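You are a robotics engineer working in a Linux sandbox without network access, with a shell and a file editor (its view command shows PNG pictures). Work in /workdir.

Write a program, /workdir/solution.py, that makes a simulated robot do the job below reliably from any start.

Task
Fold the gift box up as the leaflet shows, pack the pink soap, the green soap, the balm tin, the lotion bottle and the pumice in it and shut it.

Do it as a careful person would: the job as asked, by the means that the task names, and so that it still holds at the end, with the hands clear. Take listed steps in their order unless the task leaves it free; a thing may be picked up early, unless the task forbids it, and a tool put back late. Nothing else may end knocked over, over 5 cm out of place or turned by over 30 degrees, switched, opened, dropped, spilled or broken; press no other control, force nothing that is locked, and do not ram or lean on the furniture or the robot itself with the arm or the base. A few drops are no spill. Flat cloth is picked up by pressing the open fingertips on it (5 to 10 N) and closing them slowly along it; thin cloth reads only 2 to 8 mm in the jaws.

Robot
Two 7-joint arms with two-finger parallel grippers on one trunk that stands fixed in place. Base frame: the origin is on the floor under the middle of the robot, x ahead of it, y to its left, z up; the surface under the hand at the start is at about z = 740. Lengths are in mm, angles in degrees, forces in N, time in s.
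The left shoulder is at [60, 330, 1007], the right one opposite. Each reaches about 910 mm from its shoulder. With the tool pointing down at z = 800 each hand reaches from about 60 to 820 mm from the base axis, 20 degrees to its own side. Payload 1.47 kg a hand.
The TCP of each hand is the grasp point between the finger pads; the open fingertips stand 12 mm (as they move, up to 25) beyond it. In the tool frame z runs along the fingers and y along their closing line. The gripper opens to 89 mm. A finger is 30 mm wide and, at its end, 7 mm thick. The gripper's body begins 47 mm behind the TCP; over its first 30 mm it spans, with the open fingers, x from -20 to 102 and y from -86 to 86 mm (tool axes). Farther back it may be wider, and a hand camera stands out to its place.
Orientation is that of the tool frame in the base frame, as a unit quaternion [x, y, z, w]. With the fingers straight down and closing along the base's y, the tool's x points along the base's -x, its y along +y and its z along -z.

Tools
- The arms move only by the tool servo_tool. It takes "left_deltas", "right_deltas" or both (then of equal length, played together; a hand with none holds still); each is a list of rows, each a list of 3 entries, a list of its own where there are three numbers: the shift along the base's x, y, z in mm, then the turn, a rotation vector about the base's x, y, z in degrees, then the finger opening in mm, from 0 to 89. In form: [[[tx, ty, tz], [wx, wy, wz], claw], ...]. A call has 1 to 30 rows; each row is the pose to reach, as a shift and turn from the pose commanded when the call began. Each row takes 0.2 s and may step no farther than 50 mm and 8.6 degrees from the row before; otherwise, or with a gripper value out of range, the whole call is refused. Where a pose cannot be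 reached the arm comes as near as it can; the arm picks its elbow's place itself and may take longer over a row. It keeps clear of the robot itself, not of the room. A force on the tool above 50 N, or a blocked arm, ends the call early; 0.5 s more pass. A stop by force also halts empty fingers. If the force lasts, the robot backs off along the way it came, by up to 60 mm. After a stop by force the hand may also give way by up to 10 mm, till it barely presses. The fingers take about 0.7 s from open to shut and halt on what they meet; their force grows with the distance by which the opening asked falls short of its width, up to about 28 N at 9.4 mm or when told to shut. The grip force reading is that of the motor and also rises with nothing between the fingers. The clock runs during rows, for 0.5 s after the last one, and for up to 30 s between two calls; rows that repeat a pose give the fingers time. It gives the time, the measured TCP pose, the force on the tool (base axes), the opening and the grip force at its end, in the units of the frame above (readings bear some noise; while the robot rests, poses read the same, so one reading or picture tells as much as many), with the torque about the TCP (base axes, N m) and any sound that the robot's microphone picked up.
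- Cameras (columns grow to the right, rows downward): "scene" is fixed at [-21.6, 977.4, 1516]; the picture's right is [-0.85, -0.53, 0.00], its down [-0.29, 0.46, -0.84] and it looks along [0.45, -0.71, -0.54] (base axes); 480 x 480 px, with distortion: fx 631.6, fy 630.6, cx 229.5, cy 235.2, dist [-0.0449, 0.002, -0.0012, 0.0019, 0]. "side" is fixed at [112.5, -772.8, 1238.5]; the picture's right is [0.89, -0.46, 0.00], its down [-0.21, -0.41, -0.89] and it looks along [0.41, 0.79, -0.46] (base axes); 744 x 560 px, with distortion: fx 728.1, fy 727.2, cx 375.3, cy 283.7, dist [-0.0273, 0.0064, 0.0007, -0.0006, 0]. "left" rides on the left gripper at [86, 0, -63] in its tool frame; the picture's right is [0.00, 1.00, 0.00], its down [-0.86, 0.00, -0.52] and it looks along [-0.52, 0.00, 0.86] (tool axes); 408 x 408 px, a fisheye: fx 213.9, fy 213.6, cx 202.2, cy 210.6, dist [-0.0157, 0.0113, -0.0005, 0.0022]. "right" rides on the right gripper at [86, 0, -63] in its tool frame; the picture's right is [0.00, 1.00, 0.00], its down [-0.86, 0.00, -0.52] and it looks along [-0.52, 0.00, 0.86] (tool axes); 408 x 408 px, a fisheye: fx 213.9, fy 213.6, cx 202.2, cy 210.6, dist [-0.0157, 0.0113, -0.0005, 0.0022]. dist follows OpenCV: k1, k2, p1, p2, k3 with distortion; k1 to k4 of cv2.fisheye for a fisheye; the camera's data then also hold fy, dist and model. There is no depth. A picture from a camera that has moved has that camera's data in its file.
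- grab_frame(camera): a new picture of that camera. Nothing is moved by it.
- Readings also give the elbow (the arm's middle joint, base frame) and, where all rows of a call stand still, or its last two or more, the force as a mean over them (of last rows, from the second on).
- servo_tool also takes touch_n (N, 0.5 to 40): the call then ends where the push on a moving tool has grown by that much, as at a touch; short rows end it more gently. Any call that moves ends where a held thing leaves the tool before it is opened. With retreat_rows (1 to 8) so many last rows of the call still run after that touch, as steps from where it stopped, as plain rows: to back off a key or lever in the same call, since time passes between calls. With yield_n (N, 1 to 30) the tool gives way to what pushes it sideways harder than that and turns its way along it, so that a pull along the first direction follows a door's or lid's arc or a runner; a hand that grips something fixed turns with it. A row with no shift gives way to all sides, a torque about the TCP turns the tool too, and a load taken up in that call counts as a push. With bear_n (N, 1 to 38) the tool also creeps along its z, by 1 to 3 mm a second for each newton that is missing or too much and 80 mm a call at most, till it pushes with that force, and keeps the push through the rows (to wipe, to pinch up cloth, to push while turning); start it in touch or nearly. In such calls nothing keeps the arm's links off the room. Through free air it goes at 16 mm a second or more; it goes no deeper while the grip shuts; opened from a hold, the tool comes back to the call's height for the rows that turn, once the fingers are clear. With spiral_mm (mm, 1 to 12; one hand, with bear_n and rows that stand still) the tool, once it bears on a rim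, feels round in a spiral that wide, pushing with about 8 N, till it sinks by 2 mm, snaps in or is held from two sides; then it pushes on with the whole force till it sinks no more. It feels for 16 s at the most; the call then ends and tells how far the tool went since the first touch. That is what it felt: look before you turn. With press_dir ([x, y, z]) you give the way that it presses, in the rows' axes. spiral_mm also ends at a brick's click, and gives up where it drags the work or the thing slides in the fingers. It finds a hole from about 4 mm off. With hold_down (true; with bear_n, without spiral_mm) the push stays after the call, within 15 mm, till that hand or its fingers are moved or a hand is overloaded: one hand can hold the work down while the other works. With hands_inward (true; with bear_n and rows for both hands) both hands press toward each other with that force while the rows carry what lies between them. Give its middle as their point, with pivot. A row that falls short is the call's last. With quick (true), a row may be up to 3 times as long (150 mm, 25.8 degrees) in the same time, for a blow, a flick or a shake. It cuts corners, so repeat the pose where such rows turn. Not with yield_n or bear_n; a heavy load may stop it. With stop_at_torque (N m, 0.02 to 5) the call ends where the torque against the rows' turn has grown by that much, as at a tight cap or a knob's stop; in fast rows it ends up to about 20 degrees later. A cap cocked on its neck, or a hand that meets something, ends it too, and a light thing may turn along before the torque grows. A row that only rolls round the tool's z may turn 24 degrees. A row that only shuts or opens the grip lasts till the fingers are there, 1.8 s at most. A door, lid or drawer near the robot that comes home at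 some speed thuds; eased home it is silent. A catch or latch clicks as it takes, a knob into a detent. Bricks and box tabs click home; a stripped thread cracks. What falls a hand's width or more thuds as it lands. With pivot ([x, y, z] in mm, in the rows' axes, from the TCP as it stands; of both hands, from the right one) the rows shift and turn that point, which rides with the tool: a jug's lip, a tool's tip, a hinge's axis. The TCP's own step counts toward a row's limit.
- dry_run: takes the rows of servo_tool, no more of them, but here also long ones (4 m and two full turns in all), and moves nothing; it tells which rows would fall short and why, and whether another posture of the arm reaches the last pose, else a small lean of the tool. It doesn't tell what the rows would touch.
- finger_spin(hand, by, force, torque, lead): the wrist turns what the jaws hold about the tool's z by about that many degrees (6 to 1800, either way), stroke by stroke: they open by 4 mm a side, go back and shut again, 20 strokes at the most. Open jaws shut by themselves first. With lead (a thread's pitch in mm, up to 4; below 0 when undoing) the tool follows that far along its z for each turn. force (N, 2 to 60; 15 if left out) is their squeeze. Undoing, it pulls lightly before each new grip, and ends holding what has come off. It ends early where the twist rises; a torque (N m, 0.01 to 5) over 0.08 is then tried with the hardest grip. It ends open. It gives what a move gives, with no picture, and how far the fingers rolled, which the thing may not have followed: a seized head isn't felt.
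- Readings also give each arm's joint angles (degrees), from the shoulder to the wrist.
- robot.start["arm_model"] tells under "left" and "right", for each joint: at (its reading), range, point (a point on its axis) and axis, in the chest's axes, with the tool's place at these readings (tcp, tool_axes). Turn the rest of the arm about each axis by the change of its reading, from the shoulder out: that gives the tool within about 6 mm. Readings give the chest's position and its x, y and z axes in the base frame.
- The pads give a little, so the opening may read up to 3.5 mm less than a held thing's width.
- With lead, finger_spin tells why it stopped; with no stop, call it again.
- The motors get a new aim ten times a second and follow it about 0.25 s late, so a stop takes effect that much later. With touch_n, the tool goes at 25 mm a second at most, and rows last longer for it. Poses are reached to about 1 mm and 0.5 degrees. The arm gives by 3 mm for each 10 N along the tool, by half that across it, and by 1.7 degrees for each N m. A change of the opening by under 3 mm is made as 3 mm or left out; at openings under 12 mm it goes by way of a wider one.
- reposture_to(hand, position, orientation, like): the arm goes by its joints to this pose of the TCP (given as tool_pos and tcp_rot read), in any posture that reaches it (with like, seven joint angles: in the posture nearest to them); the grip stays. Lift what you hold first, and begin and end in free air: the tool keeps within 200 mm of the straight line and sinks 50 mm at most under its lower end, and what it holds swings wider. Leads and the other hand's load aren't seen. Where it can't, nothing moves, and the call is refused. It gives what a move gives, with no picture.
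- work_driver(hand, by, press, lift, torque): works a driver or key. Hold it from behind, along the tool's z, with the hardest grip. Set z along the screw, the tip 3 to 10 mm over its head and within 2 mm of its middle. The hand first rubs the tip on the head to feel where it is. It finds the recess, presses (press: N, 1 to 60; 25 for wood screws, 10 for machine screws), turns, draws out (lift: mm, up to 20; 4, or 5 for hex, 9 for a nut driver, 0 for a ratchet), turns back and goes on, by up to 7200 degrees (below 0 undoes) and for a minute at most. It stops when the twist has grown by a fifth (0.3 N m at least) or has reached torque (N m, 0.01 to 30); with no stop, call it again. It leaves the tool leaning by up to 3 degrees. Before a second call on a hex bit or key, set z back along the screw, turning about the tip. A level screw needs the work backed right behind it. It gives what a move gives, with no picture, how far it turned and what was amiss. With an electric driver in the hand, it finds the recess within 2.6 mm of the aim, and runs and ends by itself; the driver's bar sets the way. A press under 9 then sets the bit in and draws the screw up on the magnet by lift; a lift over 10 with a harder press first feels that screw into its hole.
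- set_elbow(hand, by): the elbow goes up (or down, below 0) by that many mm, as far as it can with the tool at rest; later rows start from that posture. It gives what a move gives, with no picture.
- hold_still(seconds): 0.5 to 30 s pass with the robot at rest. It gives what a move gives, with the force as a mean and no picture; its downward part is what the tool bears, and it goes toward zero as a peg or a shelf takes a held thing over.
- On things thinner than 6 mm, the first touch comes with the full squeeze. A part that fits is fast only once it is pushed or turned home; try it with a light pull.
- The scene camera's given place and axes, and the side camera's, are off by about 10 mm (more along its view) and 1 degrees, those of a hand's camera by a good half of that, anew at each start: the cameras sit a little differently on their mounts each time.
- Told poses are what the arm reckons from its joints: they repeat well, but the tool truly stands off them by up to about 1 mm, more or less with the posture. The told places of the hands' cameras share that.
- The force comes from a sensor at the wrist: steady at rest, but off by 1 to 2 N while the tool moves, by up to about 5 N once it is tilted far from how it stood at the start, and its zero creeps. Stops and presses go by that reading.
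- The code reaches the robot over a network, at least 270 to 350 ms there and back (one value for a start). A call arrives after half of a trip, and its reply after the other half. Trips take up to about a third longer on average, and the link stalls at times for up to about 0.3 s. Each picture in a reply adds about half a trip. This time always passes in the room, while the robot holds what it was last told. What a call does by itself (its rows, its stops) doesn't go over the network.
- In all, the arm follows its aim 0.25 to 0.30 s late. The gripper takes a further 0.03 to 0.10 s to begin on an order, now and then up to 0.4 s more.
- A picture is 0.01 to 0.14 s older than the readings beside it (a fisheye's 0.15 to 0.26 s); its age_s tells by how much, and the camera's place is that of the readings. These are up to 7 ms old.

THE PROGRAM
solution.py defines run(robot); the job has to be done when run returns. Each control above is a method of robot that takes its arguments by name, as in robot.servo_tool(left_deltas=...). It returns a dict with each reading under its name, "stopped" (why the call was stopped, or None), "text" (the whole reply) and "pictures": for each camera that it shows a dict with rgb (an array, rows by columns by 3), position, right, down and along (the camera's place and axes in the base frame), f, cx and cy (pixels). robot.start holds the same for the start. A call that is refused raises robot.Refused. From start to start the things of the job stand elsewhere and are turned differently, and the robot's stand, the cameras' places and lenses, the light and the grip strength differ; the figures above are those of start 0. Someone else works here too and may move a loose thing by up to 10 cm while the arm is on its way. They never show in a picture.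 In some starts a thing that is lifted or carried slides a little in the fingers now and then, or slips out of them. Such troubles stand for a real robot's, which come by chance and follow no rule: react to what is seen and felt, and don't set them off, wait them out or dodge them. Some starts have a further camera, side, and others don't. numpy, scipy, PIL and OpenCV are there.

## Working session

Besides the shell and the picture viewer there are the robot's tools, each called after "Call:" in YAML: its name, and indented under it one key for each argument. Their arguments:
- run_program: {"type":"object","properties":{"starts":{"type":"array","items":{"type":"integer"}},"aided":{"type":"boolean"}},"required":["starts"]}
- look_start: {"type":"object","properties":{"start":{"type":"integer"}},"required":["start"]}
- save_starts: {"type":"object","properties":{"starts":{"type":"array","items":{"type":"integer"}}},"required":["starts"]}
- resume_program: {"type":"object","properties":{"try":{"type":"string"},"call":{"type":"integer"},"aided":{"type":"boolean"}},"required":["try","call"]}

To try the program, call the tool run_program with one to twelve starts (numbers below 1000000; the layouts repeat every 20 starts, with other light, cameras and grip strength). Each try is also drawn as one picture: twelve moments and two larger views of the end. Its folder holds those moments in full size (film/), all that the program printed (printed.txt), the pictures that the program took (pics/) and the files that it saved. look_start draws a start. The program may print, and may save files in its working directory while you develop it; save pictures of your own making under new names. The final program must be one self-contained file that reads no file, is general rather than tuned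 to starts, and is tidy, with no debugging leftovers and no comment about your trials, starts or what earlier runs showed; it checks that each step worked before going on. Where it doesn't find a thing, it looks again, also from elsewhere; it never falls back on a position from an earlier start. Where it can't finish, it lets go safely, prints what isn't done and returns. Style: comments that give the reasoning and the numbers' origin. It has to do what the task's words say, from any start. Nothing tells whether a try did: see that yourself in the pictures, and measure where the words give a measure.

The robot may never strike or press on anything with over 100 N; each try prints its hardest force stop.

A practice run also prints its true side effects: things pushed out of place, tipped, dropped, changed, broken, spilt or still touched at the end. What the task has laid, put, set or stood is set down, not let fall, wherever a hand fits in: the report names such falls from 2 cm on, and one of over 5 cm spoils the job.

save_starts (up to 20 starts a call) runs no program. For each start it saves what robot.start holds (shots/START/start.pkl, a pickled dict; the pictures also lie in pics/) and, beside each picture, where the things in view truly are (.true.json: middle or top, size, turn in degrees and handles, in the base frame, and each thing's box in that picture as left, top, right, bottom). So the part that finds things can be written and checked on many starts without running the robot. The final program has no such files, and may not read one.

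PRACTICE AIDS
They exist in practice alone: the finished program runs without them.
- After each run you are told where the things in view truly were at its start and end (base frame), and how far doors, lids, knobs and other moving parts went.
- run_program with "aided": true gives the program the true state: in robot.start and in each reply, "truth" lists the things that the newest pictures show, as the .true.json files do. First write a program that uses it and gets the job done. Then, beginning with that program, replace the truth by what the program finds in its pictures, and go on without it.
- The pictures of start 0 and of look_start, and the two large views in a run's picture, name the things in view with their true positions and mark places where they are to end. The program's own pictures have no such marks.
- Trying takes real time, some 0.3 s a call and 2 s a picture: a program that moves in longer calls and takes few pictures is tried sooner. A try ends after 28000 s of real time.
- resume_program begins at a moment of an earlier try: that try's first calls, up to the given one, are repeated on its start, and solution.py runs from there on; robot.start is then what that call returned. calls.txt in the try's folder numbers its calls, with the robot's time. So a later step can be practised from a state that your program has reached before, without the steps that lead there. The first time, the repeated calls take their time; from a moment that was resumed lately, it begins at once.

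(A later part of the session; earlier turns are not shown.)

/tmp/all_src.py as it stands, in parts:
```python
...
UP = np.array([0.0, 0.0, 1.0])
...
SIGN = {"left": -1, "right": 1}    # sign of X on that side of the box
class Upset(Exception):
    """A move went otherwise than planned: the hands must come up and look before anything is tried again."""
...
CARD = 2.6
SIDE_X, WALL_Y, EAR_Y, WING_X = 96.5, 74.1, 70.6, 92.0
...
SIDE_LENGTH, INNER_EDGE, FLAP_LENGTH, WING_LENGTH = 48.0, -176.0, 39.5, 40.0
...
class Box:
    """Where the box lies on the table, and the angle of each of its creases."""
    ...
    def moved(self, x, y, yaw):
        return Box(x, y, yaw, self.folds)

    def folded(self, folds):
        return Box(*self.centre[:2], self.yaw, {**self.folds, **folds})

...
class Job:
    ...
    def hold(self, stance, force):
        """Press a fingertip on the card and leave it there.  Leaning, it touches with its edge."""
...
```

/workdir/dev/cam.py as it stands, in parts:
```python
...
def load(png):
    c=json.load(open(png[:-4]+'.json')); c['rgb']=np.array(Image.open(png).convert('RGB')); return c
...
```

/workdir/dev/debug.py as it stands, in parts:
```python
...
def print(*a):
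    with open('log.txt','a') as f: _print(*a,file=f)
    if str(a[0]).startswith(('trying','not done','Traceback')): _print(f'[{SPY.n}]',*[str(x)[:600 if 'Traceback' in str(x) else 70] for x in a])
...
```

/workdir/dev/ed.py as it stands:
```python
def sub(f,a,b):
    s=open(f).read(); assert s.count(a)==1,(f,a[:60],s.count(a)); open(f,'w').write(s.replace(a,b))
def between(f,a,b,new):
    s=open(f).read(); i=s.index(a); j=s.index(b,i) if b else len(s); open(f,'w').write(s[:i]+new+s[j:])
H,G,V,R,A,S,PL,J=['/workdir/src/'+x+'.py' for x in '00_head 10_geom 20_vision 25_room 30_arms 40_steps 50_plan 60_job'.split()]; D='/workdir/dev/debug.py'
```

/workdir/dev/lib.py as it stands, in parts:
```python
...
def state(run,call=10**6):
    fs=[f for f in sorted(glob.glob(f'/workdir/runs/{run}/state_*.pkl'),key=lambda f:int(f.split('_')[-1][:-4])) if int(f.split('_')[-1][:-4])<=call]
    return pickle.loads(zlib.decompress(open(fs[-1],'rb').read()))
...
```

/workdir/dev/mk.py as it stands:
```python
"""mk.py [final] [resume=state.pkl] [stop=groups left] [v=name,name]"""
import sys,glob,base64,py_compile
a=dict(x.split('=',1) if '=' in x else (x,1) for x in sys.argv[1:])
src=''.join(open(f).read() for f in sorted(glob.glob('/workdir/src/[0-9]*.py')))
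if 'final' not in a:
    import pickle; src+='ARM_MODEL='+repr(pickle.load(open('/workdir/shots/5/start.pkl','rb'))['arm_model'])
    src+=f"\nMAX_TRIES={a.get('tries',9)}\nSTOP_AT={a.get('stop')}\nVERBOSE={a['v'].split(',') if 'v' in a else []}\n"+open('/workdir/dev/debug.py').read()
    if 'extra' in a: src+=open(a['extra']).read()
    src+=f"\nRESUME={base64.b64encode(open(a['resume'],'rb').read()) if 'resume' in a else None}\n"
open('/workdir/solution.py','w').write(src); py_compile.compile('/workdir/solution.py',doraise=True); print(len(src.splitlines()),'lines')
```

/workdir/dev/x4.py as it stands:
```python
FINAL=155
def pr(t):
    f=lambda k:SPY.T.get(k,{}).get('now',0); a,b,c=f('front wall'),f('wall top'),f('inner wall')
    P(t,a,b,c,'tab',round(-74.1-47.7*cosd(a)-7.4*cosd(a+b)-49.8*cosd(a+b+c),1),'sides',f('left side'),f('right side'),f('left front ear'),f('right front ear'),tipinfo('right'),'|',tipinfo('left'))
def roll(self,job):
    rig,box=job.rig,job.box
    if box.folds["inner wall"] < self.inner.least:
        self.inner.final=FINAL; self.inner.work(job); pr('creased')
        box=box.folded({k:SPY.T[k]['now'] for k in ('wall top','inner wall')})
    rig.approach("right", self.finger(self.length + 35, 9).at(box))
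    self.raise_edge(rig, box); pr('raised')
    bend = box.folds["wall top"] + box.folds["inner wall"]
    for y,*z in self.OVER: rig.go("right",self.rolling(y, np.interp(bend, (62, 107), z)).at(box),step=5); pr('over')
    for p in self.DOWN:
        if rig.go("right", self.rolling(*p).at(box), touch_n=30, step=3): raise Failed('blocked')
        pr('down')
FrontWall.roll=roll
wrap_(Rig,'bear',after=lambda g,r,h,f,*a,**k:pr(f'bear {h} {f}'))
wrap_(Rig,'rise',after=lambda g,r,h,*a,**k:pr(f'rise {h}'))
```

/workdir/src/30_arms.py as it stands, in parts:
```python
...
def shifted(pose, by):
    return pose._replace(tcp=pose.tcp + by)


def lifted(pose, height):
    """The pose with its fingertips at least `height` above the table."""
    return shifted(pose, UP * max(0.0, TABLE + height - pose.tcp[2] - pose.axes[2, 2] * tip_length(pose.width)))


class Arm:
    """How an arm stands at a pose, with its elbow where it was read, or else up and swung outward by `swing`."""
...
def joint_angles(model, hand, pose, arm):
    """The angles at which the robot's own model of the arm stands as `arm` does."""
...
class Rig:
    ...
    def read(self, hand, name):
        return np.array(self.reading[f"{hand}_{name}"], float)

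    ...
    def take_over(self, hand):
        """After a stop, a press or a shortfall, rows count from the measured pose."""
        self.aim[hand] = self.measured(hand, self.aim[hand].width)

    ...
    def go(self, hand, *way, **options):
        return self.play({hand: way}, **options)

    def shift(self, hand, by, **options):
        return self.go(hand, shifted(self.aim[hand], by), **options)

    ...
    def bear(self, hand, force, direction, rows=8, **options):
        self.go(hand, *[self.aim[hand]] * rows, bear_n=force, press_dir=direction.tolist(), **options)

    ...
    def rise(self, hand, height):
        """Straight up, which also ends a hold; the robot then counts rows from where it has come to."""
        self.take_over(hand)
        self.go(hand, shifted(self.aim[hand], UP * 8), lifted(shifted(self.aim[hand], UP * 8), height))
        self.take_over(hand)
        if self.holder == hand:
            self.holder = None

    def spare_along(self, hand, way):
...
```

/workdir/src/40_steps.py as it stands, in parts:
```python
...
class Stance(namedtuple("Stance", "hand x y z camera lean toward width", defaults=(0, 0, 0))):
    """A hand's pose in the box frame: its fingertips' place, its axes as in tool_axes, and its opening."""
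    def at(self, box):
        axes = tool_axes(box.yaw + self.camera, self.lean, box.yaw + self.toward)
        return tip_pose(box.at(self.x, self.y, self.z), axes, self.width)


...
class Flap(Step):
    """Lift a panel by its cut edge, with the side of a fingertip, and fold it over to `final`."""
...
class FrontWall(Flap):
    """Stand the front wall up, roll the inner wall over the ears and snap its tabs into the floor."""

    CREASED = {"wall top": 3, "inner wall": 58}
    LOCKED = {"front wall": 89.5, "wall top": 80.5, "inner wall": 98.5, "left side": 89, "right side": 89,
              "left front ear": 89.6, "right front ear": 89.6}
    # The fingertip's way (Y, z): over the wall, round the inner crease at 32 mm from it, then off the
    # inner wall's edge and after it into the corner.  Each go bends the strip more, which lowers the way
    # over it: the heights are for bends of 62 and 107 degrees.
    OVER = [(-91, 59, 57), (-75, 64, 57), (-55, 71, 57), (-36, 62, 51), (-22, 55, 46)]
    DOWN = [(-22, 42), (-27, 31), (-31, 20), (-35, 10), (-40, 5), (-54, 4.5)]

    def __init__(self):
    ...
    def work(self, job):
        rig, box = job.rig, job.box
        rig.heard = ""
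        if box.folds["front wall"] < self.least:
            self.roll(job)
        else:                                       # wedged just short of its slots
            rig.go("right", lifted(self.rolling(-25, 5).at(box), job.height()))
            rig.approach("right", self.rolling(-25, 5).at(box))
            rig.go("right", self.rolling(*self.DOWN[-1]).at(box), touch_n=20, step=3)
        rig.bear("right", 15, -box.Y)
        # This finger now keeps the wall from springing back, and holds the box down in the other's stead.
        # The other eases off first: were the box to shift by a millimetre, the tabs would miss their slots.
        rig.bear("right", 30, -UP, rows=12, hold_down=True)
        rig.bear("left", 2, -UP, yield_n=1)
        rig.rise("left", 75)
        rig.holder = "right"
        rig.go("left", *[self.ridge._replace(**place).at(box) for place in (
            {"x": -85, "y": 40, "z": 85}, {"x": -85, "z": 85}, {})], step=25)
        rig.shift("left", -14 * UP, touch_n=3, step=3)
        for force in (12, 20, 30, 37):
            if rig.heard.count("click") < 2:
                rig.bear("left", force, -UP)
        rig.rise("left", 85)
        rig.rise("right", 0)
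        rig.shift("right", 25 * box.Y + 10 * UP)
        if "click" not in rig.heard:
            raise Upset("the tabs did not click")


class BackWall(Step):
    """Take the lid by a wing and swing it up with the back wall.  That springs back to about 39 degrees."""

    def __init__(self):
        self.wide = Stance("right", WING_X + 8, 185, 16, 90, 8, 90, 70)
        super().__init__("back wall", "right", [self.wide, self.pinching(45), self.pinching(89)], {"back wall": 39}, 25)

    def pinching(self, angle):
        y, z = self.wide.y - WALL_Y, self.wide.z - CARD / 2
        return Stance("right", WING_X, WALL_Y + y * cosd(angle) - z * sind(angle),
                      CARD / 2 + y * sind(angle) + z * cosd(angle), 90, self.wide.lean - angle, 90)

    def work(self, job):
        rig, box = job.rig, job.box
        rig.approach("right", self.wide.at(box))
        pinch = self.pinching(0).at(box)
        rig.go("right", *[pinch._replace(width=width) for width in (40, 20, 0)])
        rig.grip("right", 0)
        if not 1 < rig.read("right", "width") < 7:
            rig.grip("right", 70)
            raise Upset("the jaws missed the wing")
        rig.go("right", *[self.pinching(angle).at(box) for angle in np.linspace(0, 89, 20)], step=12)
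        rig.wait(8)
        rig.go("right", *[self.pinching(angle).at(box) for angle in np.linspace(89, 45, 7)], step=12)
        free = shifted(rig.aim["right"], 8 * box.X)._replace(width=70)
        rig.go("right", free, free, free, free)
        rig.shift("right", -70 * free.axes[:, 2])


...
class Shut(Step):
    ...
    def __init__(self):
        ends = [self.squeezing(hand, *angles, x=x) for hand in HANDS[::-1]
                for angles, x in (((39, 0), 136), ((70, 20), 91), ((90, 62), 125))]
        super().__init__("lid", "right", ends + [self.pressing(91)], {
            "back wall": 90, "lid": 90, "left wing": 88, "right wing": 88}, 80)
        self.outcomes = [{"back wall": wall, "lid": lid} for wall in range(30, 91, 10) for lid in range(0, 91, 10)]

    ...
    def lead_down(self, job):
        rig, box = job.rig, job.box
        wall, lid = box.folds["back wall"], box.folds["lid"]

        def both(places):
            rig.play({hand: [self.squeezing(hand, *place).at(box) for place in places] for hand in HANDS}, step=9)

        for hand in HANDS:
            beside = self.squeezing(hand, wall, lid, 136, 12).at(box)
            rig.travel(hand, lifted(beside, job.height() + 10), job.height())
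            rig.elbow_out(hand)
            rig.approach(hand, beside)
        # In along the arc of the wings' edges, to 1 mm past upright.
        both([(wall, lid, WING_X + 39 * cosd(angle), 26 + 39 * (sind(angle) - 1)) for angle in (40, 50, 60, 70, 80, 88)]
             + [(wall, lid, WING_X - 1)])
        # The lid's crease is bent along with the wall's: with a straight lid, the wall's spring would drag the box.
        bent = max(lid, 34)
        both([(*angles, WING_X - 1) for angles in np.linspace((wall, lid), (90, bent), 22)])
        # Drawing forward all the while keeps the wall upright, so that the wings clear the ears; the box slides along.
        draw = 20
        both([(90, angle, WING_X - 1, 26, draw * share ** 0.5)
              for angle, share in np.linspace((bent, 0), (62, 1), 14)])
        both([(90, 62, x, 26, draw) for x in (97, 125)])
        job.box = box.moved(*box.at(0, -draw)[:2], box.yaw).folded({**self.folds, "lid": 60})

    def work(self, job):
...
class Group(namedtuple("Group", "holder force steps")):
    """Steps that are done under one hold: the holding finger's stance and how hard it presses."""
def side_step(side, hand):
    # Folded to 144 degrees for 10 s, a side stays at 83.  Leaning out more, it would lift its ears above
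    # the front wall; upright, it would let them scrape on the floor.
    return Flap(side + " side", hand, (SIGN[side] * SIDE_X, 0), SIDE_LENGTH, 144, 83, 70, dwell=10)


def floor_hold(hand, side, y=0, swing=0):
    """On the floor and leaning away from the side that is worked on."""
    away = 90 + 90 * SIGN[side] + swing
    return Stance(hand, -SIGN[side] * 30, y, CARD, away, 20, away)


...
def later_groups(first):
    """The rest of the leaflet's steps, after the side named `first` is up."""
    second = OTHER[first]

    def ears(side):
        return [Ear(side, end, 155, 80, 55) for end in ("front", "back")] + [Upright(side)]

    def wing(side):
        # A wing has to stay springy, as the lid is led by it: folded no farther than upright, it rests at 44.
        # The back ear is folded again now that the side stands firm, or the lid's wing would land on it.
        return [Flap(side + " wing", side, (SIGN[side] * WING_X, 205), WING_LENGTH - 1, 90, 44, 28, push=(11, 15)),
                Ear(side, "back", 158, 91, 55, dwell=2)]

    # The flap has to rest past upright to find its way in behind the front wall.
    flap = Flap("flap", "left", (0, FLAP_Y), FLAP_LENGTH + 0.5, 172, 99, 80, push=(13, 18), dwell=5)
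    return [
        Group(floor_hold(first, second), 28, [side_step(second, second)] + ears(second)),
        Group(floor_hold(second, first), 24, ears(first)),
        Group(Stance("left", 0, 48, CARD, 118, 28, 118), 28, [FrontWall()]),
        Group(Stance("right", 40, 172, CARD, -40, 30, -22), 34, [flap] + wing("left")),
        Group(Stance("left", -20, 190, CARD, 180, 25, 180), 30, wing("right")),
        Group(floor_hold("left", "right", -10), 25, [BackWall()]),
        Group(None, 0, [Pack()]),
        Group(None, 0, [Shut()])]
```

```bash
cd /workdir; grep -h -B4 -A3 "passed its limit" runs/05[23]*/log.txt | cut -c1-200 | head -40; grep -n "^3\(6[5-9]\|70\) " runs/056_start20/calls.txt | cut -c1-200; grep -A4 "step back wall" runs/056_start20/log.txt | cut -c1-160; grep -h -B2 "step back wall" runs/056_start*/log.txt | grep hold
```

```text
365:365 781.8 s servo_tool
366:366 785.7 s servo_tool
367:367 786.8 s servo_tool
368:368 787.1 s grab_frame
369:369 789.7 s servo_tool
370:370 791.6 s servo_tool
[368 787s]   step back wall right
[369 790s]        r tip [ 99.7 184.6  17.4] F [-0.3 -0.1  0.1] w 69.9 e6  lbe=94 lw=46 fl=99 rbe=92 rw=46
   ~[370] stopped in row 3 (left hand): the force on the tool passed its limit at 50 N (the readings are from after the stop); the commanded pose is now the mea
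trying again: stopped in row 3 (left hand): the force on the tool passed its limit at 50 N (the readings are from after the stop); the commanded pose is now the
[370 792s]   at upset l tip [-32.  -11.7   8.4] F [-1.2 -0.6  3.3] w 0.0 e91 | r tip [ 89.2 184.1  18.9] F [-0.3  0.4  0.7] w 3.2 e6
--
[389 828s]   step back wall right
[390 830s]        r tip [100.6 185.3  16.8] F [-0.5  0.2 -0.1] w 69.9 e7  lbe=94 lw=46 fl=99 rbe=92 rw=48
[391 833s]        r tip [ 90.6 184.3  17.8] F [-2.7 -0.9  1.4] w 3.2 e7  lbe=94 lw=46 fl=99 rbe=92 rw=89
[392 834s]        r tip [ 90.7 184.2  17.7] F [-2.6 -0.9  1.4] w 3.2 e7  lbe=94 lw=46 fl=99 rbe=92 rw=89
[392 834s]    grip 0 r tip [ 90.7 184.2  17.7] F [-2.6 -0.9  1.4] w 3.2 e7
[410 875s]   hold l tip [-31.7 -12.4   7.9] F [ 2.9  3.  10. ] w 0.0 e85
[370 768s]   hold l tip [-31.1 -11.4   8.3] F [ 1.2  4.  12.6] w 0.0 e75
[365 782s]   hold l tip [-30.4  -9.    8. ] F [ 0.1  0.6 20.4] w 0.0 e92
[386 822s]   hold l tip [-30.5  -9.9   8.2] F [ 1.9  1.1 19.8] w 0.0 e93
[349 737s]   hold l tip [-30.3  -9.4   7.9] F [-1.2  0.8 24.4] w 0.0 e93
[357 759s]   hold l tip [-33.5 -16.1   8.4] F [0.4 3.3 7.8] w 0.0 e87
[387 821s]   hold l tip [-29.6  -9.3   8. ] F [ 1.  -1.6 25.7] w 0.0 e107
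[363 765s]   hold l tip [-34.1 -15.8   8.4] F [ 0.6  4.  10.4] w 0.0 e90
```

```bash
cd /workdir; for r in runs/05[36]_start*; do echo -n "${r:5} "; grep "  hold" $r/log.txt | sed -e 's/.*hold \(.\) tip.*F \[ *[-0-9.]* *[-0-9.]* *\([-0-9.]*\) *\].*/\1\2/' | tr '\n' ' '; echo; done; cat > /tmp/p.py <<'E'
exec(open('/workdir/dev/lib.py').read())
M=pickle.load(open('/workdir/shots/5/start.pkl','rb'))['arm_model']
for run,call in (('056_start18',404),('056_start19',364),('056_start20',359),('056_start22',343),('056_start28',351),('056_start30',381),('056_start33',357)):
    st=state(run,call+3); box=Box(*st['box']); s=floor_hold('left','right',-10); p=s.at(box)
    print(run,st['left'],box.centre[:2].round(),round(box.yaw),[joint_angles(M['left'],'left',p,Arm('left',p,swing=w)).round() for w in (0,30)])
E
python3 /tmp/p.py
```

```text
053_start11 r28.2 r26.3 l26.5 r23.5 l28.2 r31.7 r32.3 l30.7 l15.9 
053_start13 r27.3 r27. l24.2 r23.6 l29.6 
053_start14 r27.6 r26.6 r26.5 l24.5 l28.8 r32.1 r32.1 l30. l11.6 
053_start15 r27. r27.2 l27.2 r22.9 l27.5 r31.9 r31.4 l32.4 l19.9 
053_start16 r26.9 r26.9 l26.2 r23.1 l27.3 l28.3 r32.3 r31.2 r32.2 l30.7 l9.3 
053_start17 r28.4 l29.3 l27.5 r24.3 l26.9 r32.8 r32.5 l29.2 l8.3 
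053_start8 r27.3 r27.4 l24.8 r23.1 l28.3 
053_start9 l14.9 r26.6 l22.1 l29. 
056_start18 l14.6 r27.2 l21.5 l27.4 l26.8 l27.8 r30.9 l29.9 l10. 
056_start19 r27.4 l29.5 r23.4 l29. r30.9 l31.2 l12.6 
056_start20 r26.6 l27. r23.8 l28.9 r31.5 l30.7 l20.4 l19.8 
056_start22 r28.4 l27.1 r24.3 l26.5 r32.5 l29.9 l24.4 
056_start28 r26.4 l28.2 r23.9 l27.8 r31.8 l29.7 l7.8 
056_start29 l13.6 r26.9 l23.1 l26.6 l27.3 l27.4 l27.4 
056_start30 r26.9 l29.9 r22.7 l27.1 r30.1 l28.8 l25.7 
056_start33 r26.2 l25.6 r24.2 l27.8 r31.7 l31. l10.4 
056_start18 3 [367. 177.] -84 [array([ 26.,  -3.,  -7., 162.,  56.,  22.,  61.]), array([ 93., -29., -97., 164., -38.,  15., 128.])]
056_start19 3 [368. 177.] -96 [array([ 96.,  -0., -81., 158.,  48.,  27.,  55.]), array([-83.,  30.,  82., 160., -28.,  21., 110.])]
056_start20 3 [396. 156.] -85 [array([  8.,   3.,  12., 155.,  54.,  22.,  64.]), array([-74.,  30.,  76., 158., -36.,  15., 130.])]
056_start22 3 [389. 135.] -85 [array([ 12.,   3.,  12., 156.,  56.,  20.,  66.]), array([-70.,  30.,  75., 158., -39.,  14., 135.])]
056_start28 3 [360. 177.] -85 [array([ 24.,  -3.,  -5., 163.,  57.,  22.,  60.]), array([ 91., -29., -96., 165., -38.,  15., 127.])]
056_start30 3 [413. 240.] -97 [array([ -3.,   6.,   5., 150.,  38.,  33.,  50.]), array([-83.,  31.,  75., 151., -23.,  28.,  94.])]
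056_start33 3 [341. 197.] -85 [array([ 16.,  -7.,  -1., 167.,  56.,  23.,  58.]), array([ 79., -29., -89., 169., -36.,  16., 121.])]
```

```bash
cd /workdir; cat > /tmp/e.py <<'E'
exec(open('/workdir/dev/ed.py').read())
sub(A,'''        """Straight up, which also ends a hold; the robot then counts rows from where it has come to."""
        self.take_over(hand)
        self.go(hand, shifted(self.aim[hand], UP * 8), lifted(shifted(self.aim[hand], UP * 8), height))
        self.take_over(hand)
        if self.holder == hand:
            self.holder = None
''','''        """Straight up.  A holding finger eases off first, or the arm's spring would drag the box by 5 mm."""
        self.take_over(hand)
        if self.holder == hand:
            self.holder = None
            self.bear(hand, 2, -UP, yield_n=1)
        self.go(hand, shifted(self.aim[hand], UP * 8), lifted(shifted(self.aim[hand], UP * 8), height))
        self.take_over(hand)
''')
between(S,'''        rig.bear("right", 15, -box.Y)
''','''class BackWall''','''        # Only the right finger keeps the wall from springing open, so it stays until the tabs are home.
        for again in (False, True, True):
            if again:
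                job.hold(*self.HOLD)
                rig.bear("right", 1, -UP)
            self.snap(rig, box)
            if "click" in rig.heard:
                break
        rig.rise("right", 0)
        rig.shift("right", 25 * box.Y + 10 * UP)
        if "click" not in rig.heard:
            raise Upset("the tabs did not click")

    def snap(self, rig, box):
        """Push the inner wall home, take over the hold with that finger, and press on the ridge with the other."""
        rig.bear("right", 15, -box.Y)
        rig.bear("right", 30, -UP, rows=12, hold_down=True)      # slipping by 1 mm, it would let the tabs miss
        rig.rise("left", 75)
        rig.holder = "right"
        rig.go("left", *[self.ridge._replace(**place).at(box) for place in (
            {"x": -85, "y": 40, "z": 85}, {"x": -85, "z": 85}, {})], step=25)
        rig.shift("left", -14 * UP, touch_n=3, step=3)
        for force in (12, 20, 30, 37):
            if rig.heard.count("click") < 2:
                rig.bear("left", force, -UP)
        rig.rise("left", 85)


''')
sub(S,'''    CREASED = {"wall top": 3, "inner wall": 58}
''','''    HOLD = Stance("left", 0, 48, CARD, 118, 28, 118), 28
    CREASED = {"wall top": 3, "inner wall": 58}
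''')
sub(S,'Group(Stance("left", 0, 48, CARD, 118, 28, 118), 28, [FrontWall()])','Group(*FrontWall.HOLD, [FrontWall()])')
sub(S,'touch_n=30, step=3','touch_n=38, step=3')
sub(S,'Group(floor_hold("left", "right", -10), 25, [BackWall()])','Group(floor_hold("left", "right", -10), 18, [BackWall()])')
sub(S,'((90, 62), 125))]','((90, 69), 125))]')
sub(S,'''        both([(90, angle, WING_X - 1, 26, draw * share ** 0.5)
              for angle, share in np.linspace((bent, 0), (62, 1), 14)])
        both([(90, 62, x, 26, draw) for x in (97, 125)])
        job.box = box.moved(*box.at(0, -draw)[:2], box.yaw).folded({**self.folds, "lid": 60})
''','''        both([(90, angle, WING_X - 2, 26, draw * share ** 0.5)
              for angle, share in np.linspace((bent, 0), (69, 1), 17)])
        both([(90, 69, x, 26, draw) for x in (97, 125)])      # the lid lags by 7 degrees; its wings are in from 55
        job.box = box.moved(*box.at(0, -draw)[:2], box.yaw).folded({**self.folds, "lid": 62})
''')
sub(S,'''    # Folded to 144 degrees for 10 s, a side stays at 83.  Leaning out more, it would lift its ears above
    # the front wall; upright, it would let them scrape on the floor.
    return Flap(side + " side", hand, (SIGN[side] * SIDE_X, 0), SIDE_LENGTH, 144, 83, 70, dwell=10)''','''    # Folded to 147 degrees for 10 s, a side stays at 85.  Leaning out more, it would lift its ears above
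    # the front wall; upright, it would let them scrape on the floor.
    return Flap(side + " side", hand, (SIGN[side] * SIDE_X, 0), SIDE_LENGTH, 147, 85, 70, dwell=10)''')
E
python3 /tmp/e.py; cat >> dev/x4.py <<'E'
FrontWall.OVER=[(y,z,z) for y,z in ((-91,56),(-83,56.5),(-75,57),(-65,57),(-55,56),(-45,54),(-36,51),(-22,45))]
_snap=FrontWall.snap; N=[0]
def snap(s,rig,box):
    N[0]+=1
    if N[0]==1:
        rig.heard='click click'; _snap(s,rig,box); rig.heard=''
    else: _snap(s,rig,box)
FrontWall.snap=snap
E
python3 dev/mk.py resume=runs/056_start18/state_168.pkl extra=dev/x4.py stop=5 tries=1
```

```text
1748 lines
```

Call:
resume_program:
  try: "056_start18"
  call: 168
  aided: true

```text
start 18: the program ran to its end; ended at 468 s after 54 calls; force stops 1, the hardest at 50 N; side effects: none; picture: runs/059_start18/film.png
truly, at the start (base frame, mm): gift box middle [435.0, 225.0, 741.0], turned -37.0 degrees; pink soap middle [509.0, -49.0, 759.0], turned -161.0 degrees; gift box inside top [436.0, 227.0, 743.0], turned -37.0 degrees; green soap middle [421.0, -164.0, 759.0], turned -161.0 degrees; balm tin middle [394.0, -84.0, 758.0], turned -161.0 degrees; lotion bottle middle [530.0, -127.0, 759.0], turned -161.0 degrees; pumice middle [551.0, -204.0, 759.0], turned -161.0 degrees; gift box fittings board middle [472.0, -157.0, 744.0], turned -161.0 degrees; gift box front wall middle [376.0, 147.0, 741.0], turned to -0.0 degrees (shut 90.0, open 0.0); gift box wall top middle [360.0, 125.0, 741.0], turned to -0.0 degrees (shut 90.0, open 0.0); gift box right front ear middle [472.0, 73.0, 741.0], turned to -0.0 degrees (shut 90.0, open 0.0); gift box right side middle [532.0, 153.0, 741.0], turned to 0.0 degrees (shut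 90.0, open 0.0); gift box inner wall middle [344.0, 103.0, 741.0], turned to -0.0 degrees (shut 90.0, open 0.0); gift box back wall middle [494.0, 304.0, 741.0], turned to -0.0 degrees (shut 90.0, open 0.0); gift box left front ear middle [279.0, 217.0, 741.0], turned to -0.0 degrees (shut 90.0, open 0.0); gift box left side middle [338.0, 297.0, 741.0], turned to 0.0 degrees (shut 90.0, open 0.0)
truly, at the end (base frame, mm): gift box middle [476.0, 200.0, 741.0], turned -86.0 degrees; pink soap middle [509.0, -49.0, 759.0], turned -161.0 degrees; gift box inside top [478.0, 200.0, 743.0], turned -86.0 degrees; green soap middle [421.0, -164.0, 759.0], turned -161.0 degrees; balm tin middle [394.0, -84.0, 758.0], turned -161.0 degrees; lotion bottle middle [530.0, -127.0, 759.0], turned -161.0 degrees; pumice middle [551.0, -204.0, 759.0], turned -161.0 degrees; gift box inner wall middle [387.0, 194.0, 805.0], turned to 72.6 degrees (shut 90.0, open 0.0); gift box wall top middle [373.0, 194.0, 784.0], turned to 2.0 degrees (shut 90.0, open 0.0); gift box right front ear middle [407.0, 121.0, 772.0], turned to 83.5 degrees (shut 90.0, open 0.0); gift box left back ear middle [545.0, 283.0, 772.0], turned to 82.1 degrees (shut 90.0, open 0.0); gift box front wall middle [389.0, 195.0, 762.0], turned to 55.9 degrees (shut 90.0, open 0.0); gift box right back ear middle [555.0, 128.0, 772.0], turned to 83.5 degrees (shut 90.0, open 0.0); gift box left front ear middle [398.0, 271.0, 773.0], turned to 84.1 degrees (shut 90.0, open 0.0); gift box right side middle [483.0, 98.0, 765.0], turned to 74.3 degrees (shut 90.0, open 0.0); gift box back wall middle [574.0, 207.0, 742.0], turned to 0.1 degrees (shut 90.0, open 0.0)
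truly, parts that move: gift box front wall turns from 90 (shut) to 0 (open) degrees: -0 at the start, -0.2 to 104.3 on the way, 55.9 at the end; gift box wall top turns from 90 (shut) to 0 (open) degrees: -0 at the start, -0 to 13 on the way, 2 at the end; gift box right front ear turns from 90 (shut) to 0 (open) degrees: -0 at the start, -0 to 150.6 on the way, 83.5 at the end; gift box right side turns from 90 (shut) to 0 (open) degrees: 0 at the start, 0 to 81.4 on the way, 74.3 at the end; gift box inner wall turns from 90 (shut) to 0 (open) degrees: -0 at the start, -0 to 138.5 on the way, 72.6 at the end; gift box back wall turns from 90 (shut) to 0 (open) degrees: -0 at the start, -0 to 0.7 on the way, 0.1 at the end; gift box left front ear turns from 90 (shut) to 0 (open) degrees: -0 at the start, -0 to 125 on the way, 84.1 at the end; gift box left side turns from 90 (shut) to 0 (open) degrees: 0 at the start, 0 to 81.7 on the way, 73.8 at the end
[219] not done: front wall, flap, left wing, left back ear, right wing, righ
```

```bash
cd /workdir; cat runs/059*/log.txt | sed -e 's/ w 0.0 e[0-9]*//g' | cut -c1-200
```

```text
[168 370s] == group ['front wall']
[168 370s]   spare 14
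[168 370s]   carry_out
[169 373s]   jump left 30 off 118
[174 384s] bear left 28 0.1 0 0 tab -179.0 sides 81.7 81.4 83.4 80.7 r tip [122.9  28.4 170.1] F [ 0.5  0.7 -0.8] | l tip [-0.4 48.9  9.6] F [ 0.1 -0.8 27.6]
[174 384s]   hold l tip [-0.4 48.9  9.6] F [ 0.1 -0.8 27.6]
[178 395s]   see1 135/135 box [468.9 201. ] -84.4 err [-3.1 -0.8] 0.6 ls=86/82 lfe=82/83 lbe=81/82 rs=84/81 rfe=81/81 rbe=87/84
[178 395s]   step front wall right
[178 395s]   step inner wall right
[193 422s] creased 1.1 2.1 71.9 tab -142.0 sides 81.7 81.3 83.3 80.6 r tip [  -0.8 -198.6   34.1] F [ 0.2  0.5 -0.7] | l tip [ 1.6 53.1  9.4] F [-0.   5.9 27.7]
[208 444s] raised 82.9 2.9 72.2 tab -34.4 sides 80.5 81.3 88.0 87.8 r tip [  0.4 -91.2  34.8] F [ 0.  -1.9  0.9] | l tip [ 1.4 53.4  9.4] F [-0.2  6.2 27.5]
[209 447s] over 84.1 2.7 71.9 tab -33.0 sides 80.4 81.3 88.3 88.1 r tip [ 25.1 -91.   55.3] F [-1.  -1.2 -2. ] | l tip [ 1.4 53.4  9.4] F [-0.2  5.9 27.7]
[210 448s] over 91.4 2.7 71.9 tab -24.1 sides 80.3 81.3 96.3 95.1 r tip [ 25.1 -83.9  56.6] F [ 1.5 -3.9 -0.3] | l tip [ 1.4 53.3  9.4] F [-0.1  6.  27.3]
[211 449s] over 96.3 3.8 71.9 tab -18.3 sides 76.3 81.3 125.0 129.9 r tip [ 25.3 -78.9  56.3] F [ 1.8 -6.5  0.3] | l tip [ 1.4 53.3  9.4] F [-0.2  6.1 27.3]
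[212 451s] over 104.3 5.6 71.9 tab -10.0 sides 70.3 70.7 125.0 150.6 r tip [ 25.4 -70.9  56.1] F [ 3.2 -9.4  0.2] | l tip [ 1.3 53.3  9.5] F [-0.2  6.2 27.5]
[213 452s] over 99.5 3.2 71.2 tab -15.1 sides 70.2 70.2 125.0 127.3 r tip [ 24.7 -53.4  59.7] F [ 1.7 -1.6  4. ] | l tip [ 1.3 53.3  9.4] F [-0.3  6.3 27.3]
[214 454s] over 100.0 3.7 70.9 tab -14.5 sides 70.7 70.7 125.0 128.5 r tip [ 22.7 -45.5  59.8] F [ 0.  -4.   6.4] | l tip [ 1.3 53.3  9.4] F [-0.2  6.2 27.3]
[215 455s] over 100.2 6.3 69.1 tab -13.9 sides 71.3 71.4 125.0 130.0 r tip [ 20.9 -37.2  59.8] F [ 0.8 -6.7 10.2] | l tip [ 1.3 53.3  9.4] F [-0.1  6.3 27.2]
[216 457s] over 100.5 9.2 67.5 tab -13.2 sides 72.2 72.4 125.0 132.1 r tip [ 18.4 -25.2  59.1] F [  1.1 -10.   16.3] | l tip [ 1.3 53.2  9.4] F [-0.1  6.8 26.6]
[217 458s] down 100.5 10.1 67.5 tab -13.0 sides 72.7 72.9 125.0 133.2 r tip [ 18.4 -24.6  58.2] F [  4.5 -12.   21.6] | l tip [ 1.2 53.2  9.4] F [-0.1  6.9 26.5]
[218 460s] down 100.2 11.5 67.6 tab -13.1 sides 73.4 73.7 125.0 134.8 r tip [ 18.  -24.8  56.9] F [ 4.9 -7.5 32.3] | l tip [ 1.2 53.3  9.4] F [-0.9  6.4 28.7]
not done: front wall, flap, left wing, left back ear, right wing, right back ear, back wall, packing, lid (blocked)
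[219 461s]   at upset l tip [ 0.9 54.  10.1] F [-0.7 -1.3  3.8] | r tip [ 17.7 -22.1  58.6] F [ 1.8 -1.   4. ]
[220 463s] rise right 55.9 4.7 72.6 tab -70.4 sides 73.8 74.3 84.1 126.8 r tip [ 17.9 -24.6 196.9] F [-0.2  1.1 -0.6] | l tip [ 0.9 54.1 10.1] F [-1.2 -1.8  4.7]
[221 466s] bear left 2 55.9 4.7 72.6 tab -70.4 sides 73.8 74.3 84.1 126.8 r tip [ 18.1 -23.8 197. ] F [-0.   0.9 -0.2] | l tip [ 0.2 53.6 10. ] F [-0.6 -0.9  2.6]
[222 468s] rise left 55.9 2.0 72.6 tab -72.4 sides 73.8 74.3 84.1 83.5 r tip [ 18.1 -23.7 196.9] F [-0.3  1.2 -0.4] | l tip [  0.9  53.1 199.8] F [ 0.1 -0.1 -0.3]
[222 468s] end
```

```bash
cd /workdir; wc -l src/*.py; cat src/00_head.py src/10_geom.py
```

```text
   36 src/00_head.py
  146 src/10_geom.py
  220 src/20_vision.py
  125 src/25_room.py
  287 src/30_arms.py
  450 src/40_steps.py
   74 src/50_plan.py
  280 src/60_job.py
 1618 total
"""Fold the gift box as the leaflet shows, pack the five things in it and shut it.

One hand holds the blank down while a shut fingertip of the other lifts a
panel by its cut edge and folds it past upright, since card springs back by
about half.  The hand cameras calibrate themselves on the flat blank and then
follow the box by fitting a hinged model of it to its yellow outline, which
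also tells how far each fold has stayed.

Lengths are in mm, angles in degrees, forces in N.  Box frame: origin on the
table under the middle of the floor, X toward the right side, Y toward the lid.
"""
import contextlib
import math
from collections import namedtuple
from functools import lru_cache

import cv2
import numpy as np
from scipy.optimize import least_squares
from scipy.spatial.transform import Rotation

TABLE = 740.0                      # height of the table, from the task
UP = np.array([0.0, 0.0, 1.0])
HANDS = ("left", "right")
OTHER = {"left": "right", "right": "left"}
SIGN = {"left": -1, "right": 1}    # sign of X on that side of the box


class Upset(Exception):
    """A move went otherwise than planned: the hands must come up and look before anything is tried again."""


class Failed(Exception):
    """The job cannot be finished."""


# ---------------------------------------------------------------- geometry

def sind(a):
    return math.sin(math.radians(a))


def cosd(a):
    return math.cos(math.radians(a))


def wrap(a):
    return (a + 180) % 360 - 180


def heading(a):
    """Level unit vector at azimuth a."""
    return np.array([cosd(a), sind(a), 0.0])


def unit(v):
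    return v / np.linalg.norm(v)


def azimuth(v):
    return math.degrees(math.atan2(v[1], v[0]))


def turn(vector):
    return Rotation.from_rotvec(np.asarray(vector, float), degrees=True).as_matrix()


def turn_vector(matrix):
    return Rotation.from_matrix(matrix).as_rotvec(degrees=True)


def tool_axes(camera, lean=0.0, toward=0.0):
    """Fingers down, the camera on the side of azimuth `camera`, the body leaning toward an azimuth."""
    return turn(heading(toward + 90) * lean) @ turn(UP * camera) @ np.diag([1.0, -1.0, -1.0])


def split_axes(axes):
    """The reverse of tool_axes: the camera's azimuth, and the lean as a rotation vector."""
    body = -axes[:, 2]
    axis = np.cross(UP, body)
    size = np.linalg.norm(axis)
    lean = axis / size * math.degrees(math.atan2(size, body[2])) if size > 1e-9 else np.zeros(3)
    return azimuth((turn(-lean) @ axes)[:, 0]), lean


def both_ways(half):
    """An outline that is symmetric in X, from its right half."""
    return half + [(-x, y) for x, y in reversed(half)]


# The blank as measured in rectified pictures.  Each panel has its parent, a point of its crease,
# the azimuth in which it points away from that crease, and its outline, all lying flat.
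CARD = 2.6
SIDE_X, WALL_Y, EAR_Y, WING_X = 96.5, 74.1, 70.6, 92.0
TOP_Y, INNER_Y, LID_Y, FLAP_Y = -121.8, -129.2, 122.1, 260.2
SIDE_LENGTH, INNER_EDGE, FLAP_LENGTH, WING_LENGTH = 48.0, -176.0, 39.5, 40.0
PANELS = {
    "floor": (None, (0, 0), 0, both_ways([(SIDE_X, -WALL_Y), (SIDE_X, WALL_Y)])),
    "front wall": ("floor", (0, -WALL_Y), -90, both_ways([(96.5, TOP_Y), (96.5, -WALL_Y)])),
    "wall top": ("front wall", (0, TOP_Y), -90, both_ways([(94, INNER_Y), (94, TOP_Y)])),
    "inner wall": ("wall top", (0, INNER_Y), -90, both_ways(
        [(35, INNER_EDGE), (37, -179), (70, -179), (72, INNER_EDGE), (91.2, INNER_EDGE), (93.8, INNER_Y)])),
    "back wall": ("floor", (0, WALL_Y), 90, both_ways([(96.5, WALL_Y), (96.5, LID_Y)])),
    "lid": ("back wall", (0, LID_Y), 90, both_ways([(WING_X, LID_Y), (WING_X, FLAP_Y)])),
    "flap": ("lid", (0, FLAP_Y), 90, both_ways([(87.3, FLAP_Y), (75.6, FLAP_Y + FLAP_LENGTH)])),
}
for _side, _s in SIGN.items():
    for _name, _parent, (_x, _y), _out, _outline in (
            ("side", "floor", (SIDE_X, 0), 90 - 90 * _s,
             [(SIDE_X, -EAR_Y), (144.5, -EAR_Y), (144.5, EAR_Y), (SIDE_X, EAR_Y)]),
            ("front ear", _side + " side", (120, -EAR_Y), -90,
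             [(99, -EAR_Y), (99, -131.5), (133, -131.5), (142.7, -112), (142.7, -EAR_Y)]),
            ("back ear", _side + " side", (120, EAR_Y), 90,
             [(99, EAR_Y), (99, 125.6), (133, 125.6), (142.7, 106), (142.7, EAR_Y)]),
            ("wing", "lid", (WING_X, 190), 90 - 90 * _s,
             [(WING_X, 127.3), (111, 136.5), (123.5, 154), (132, 174), (132, 238), (WING_X, 253.7)])):
        PANELS[f"{_side} {_name}"] = (_parent, (_s * _x, _y), _out, [(_s * x, y) for x, y in _outline])


def rim_samples(spacing=5.0):
    """Points along all panel rims in the card's middle plane: panel number, place, outward direction."""
    rows = []
    for number, (_, _, _, outline) in enumerate(PANELS.values()):
        corners = np.array(outline, float)
        sense = np.sign(cv2.contourArea(corners.astype(np.float32), True))
        for a, b in zip(corners, np.roll(corners, -1, axis=0)):
            length = np.linalg.norm(b - a)
            out = sense * np.array([b[1] - a[1], a[0] - b[0]]) / length
            count = max(1, round(length / spacing))
            rows += [[number, *(a + (b - a) * i / count), CARD / 2, *out, 0, i > 0] for i in range(count)]
    rows = np.array(rows)
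    return rows[:, 0].astype(int), rows[:, 1:4], rows[:, 4:7], rows[:, 7] > 0


RIM_PANEL, RIM_POINT, RIM_OUT, RIM_STRAIGHT = rim_samples()


@lru_cache(maxsize=64)
def panel_frames(angles):
    """For each panel, the rotation and the shift in the box frame that take it from flat to folded."""
    frames = {None: (np.eye(3), np.zeros(3))}
    for (name, (parent, crease, out, _)), angle in zip(PANELS.items(), angles):
        axes, shift = frames[parent]
        folded = axes @ turn(heading(out - 90) * angle)
        frames[name] = (folded, shift + (axes - folded) @ [*crease, CARD / 2])
    return np.array([frames[name][0] for name in PANELS]), np.array([frames[name][1] for name in PANELS])


class Box:
    """Where the box lies on the table, and the angle of each of its creases."""

    def __init__(self, x, y, yaw, folds=None):
        self.centre, self.yaw = np.array([x, y, TABLE]), yaw
        self.X, self.Y = heading(yaw), heading(yaw + 90)
        self.basis = np.array([self.X, self.Y, UP]).T
        self.folds = {**dict.fromkeys(PANELS, 0.0), **(folds or {})}

    def at(self, x, y, z=0.0):
        return self.centre + self.basis @ [x, y, z]

    def local(self, point):
        return (point - self.centre) @ self.basis

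    def toward(self, angle):
        return heading(self.yaw + angle)

    def moved(self, x, y, yaw):
        return Box(x, y, yaw, self.folds)

    def folded(self, folds):
        return Box(*self.centre[:2], self.yaw, {**self.folds, **folds})

    def frames(self):
        axes, shift = panel_frames(tuple(self.folds.values()))
        return self.basis @ axes, self.centre + shift @ self.basis.T

    def place(self, panel=RIM_PANEL, flat=RIM_POINT):
        """Where points of the flat blank are now; by default all the rim samples."""
        axes, shift = self.frames()
        return np.einsum("nij,nj->ni", axes[panel], flat) + shift[panel]
```

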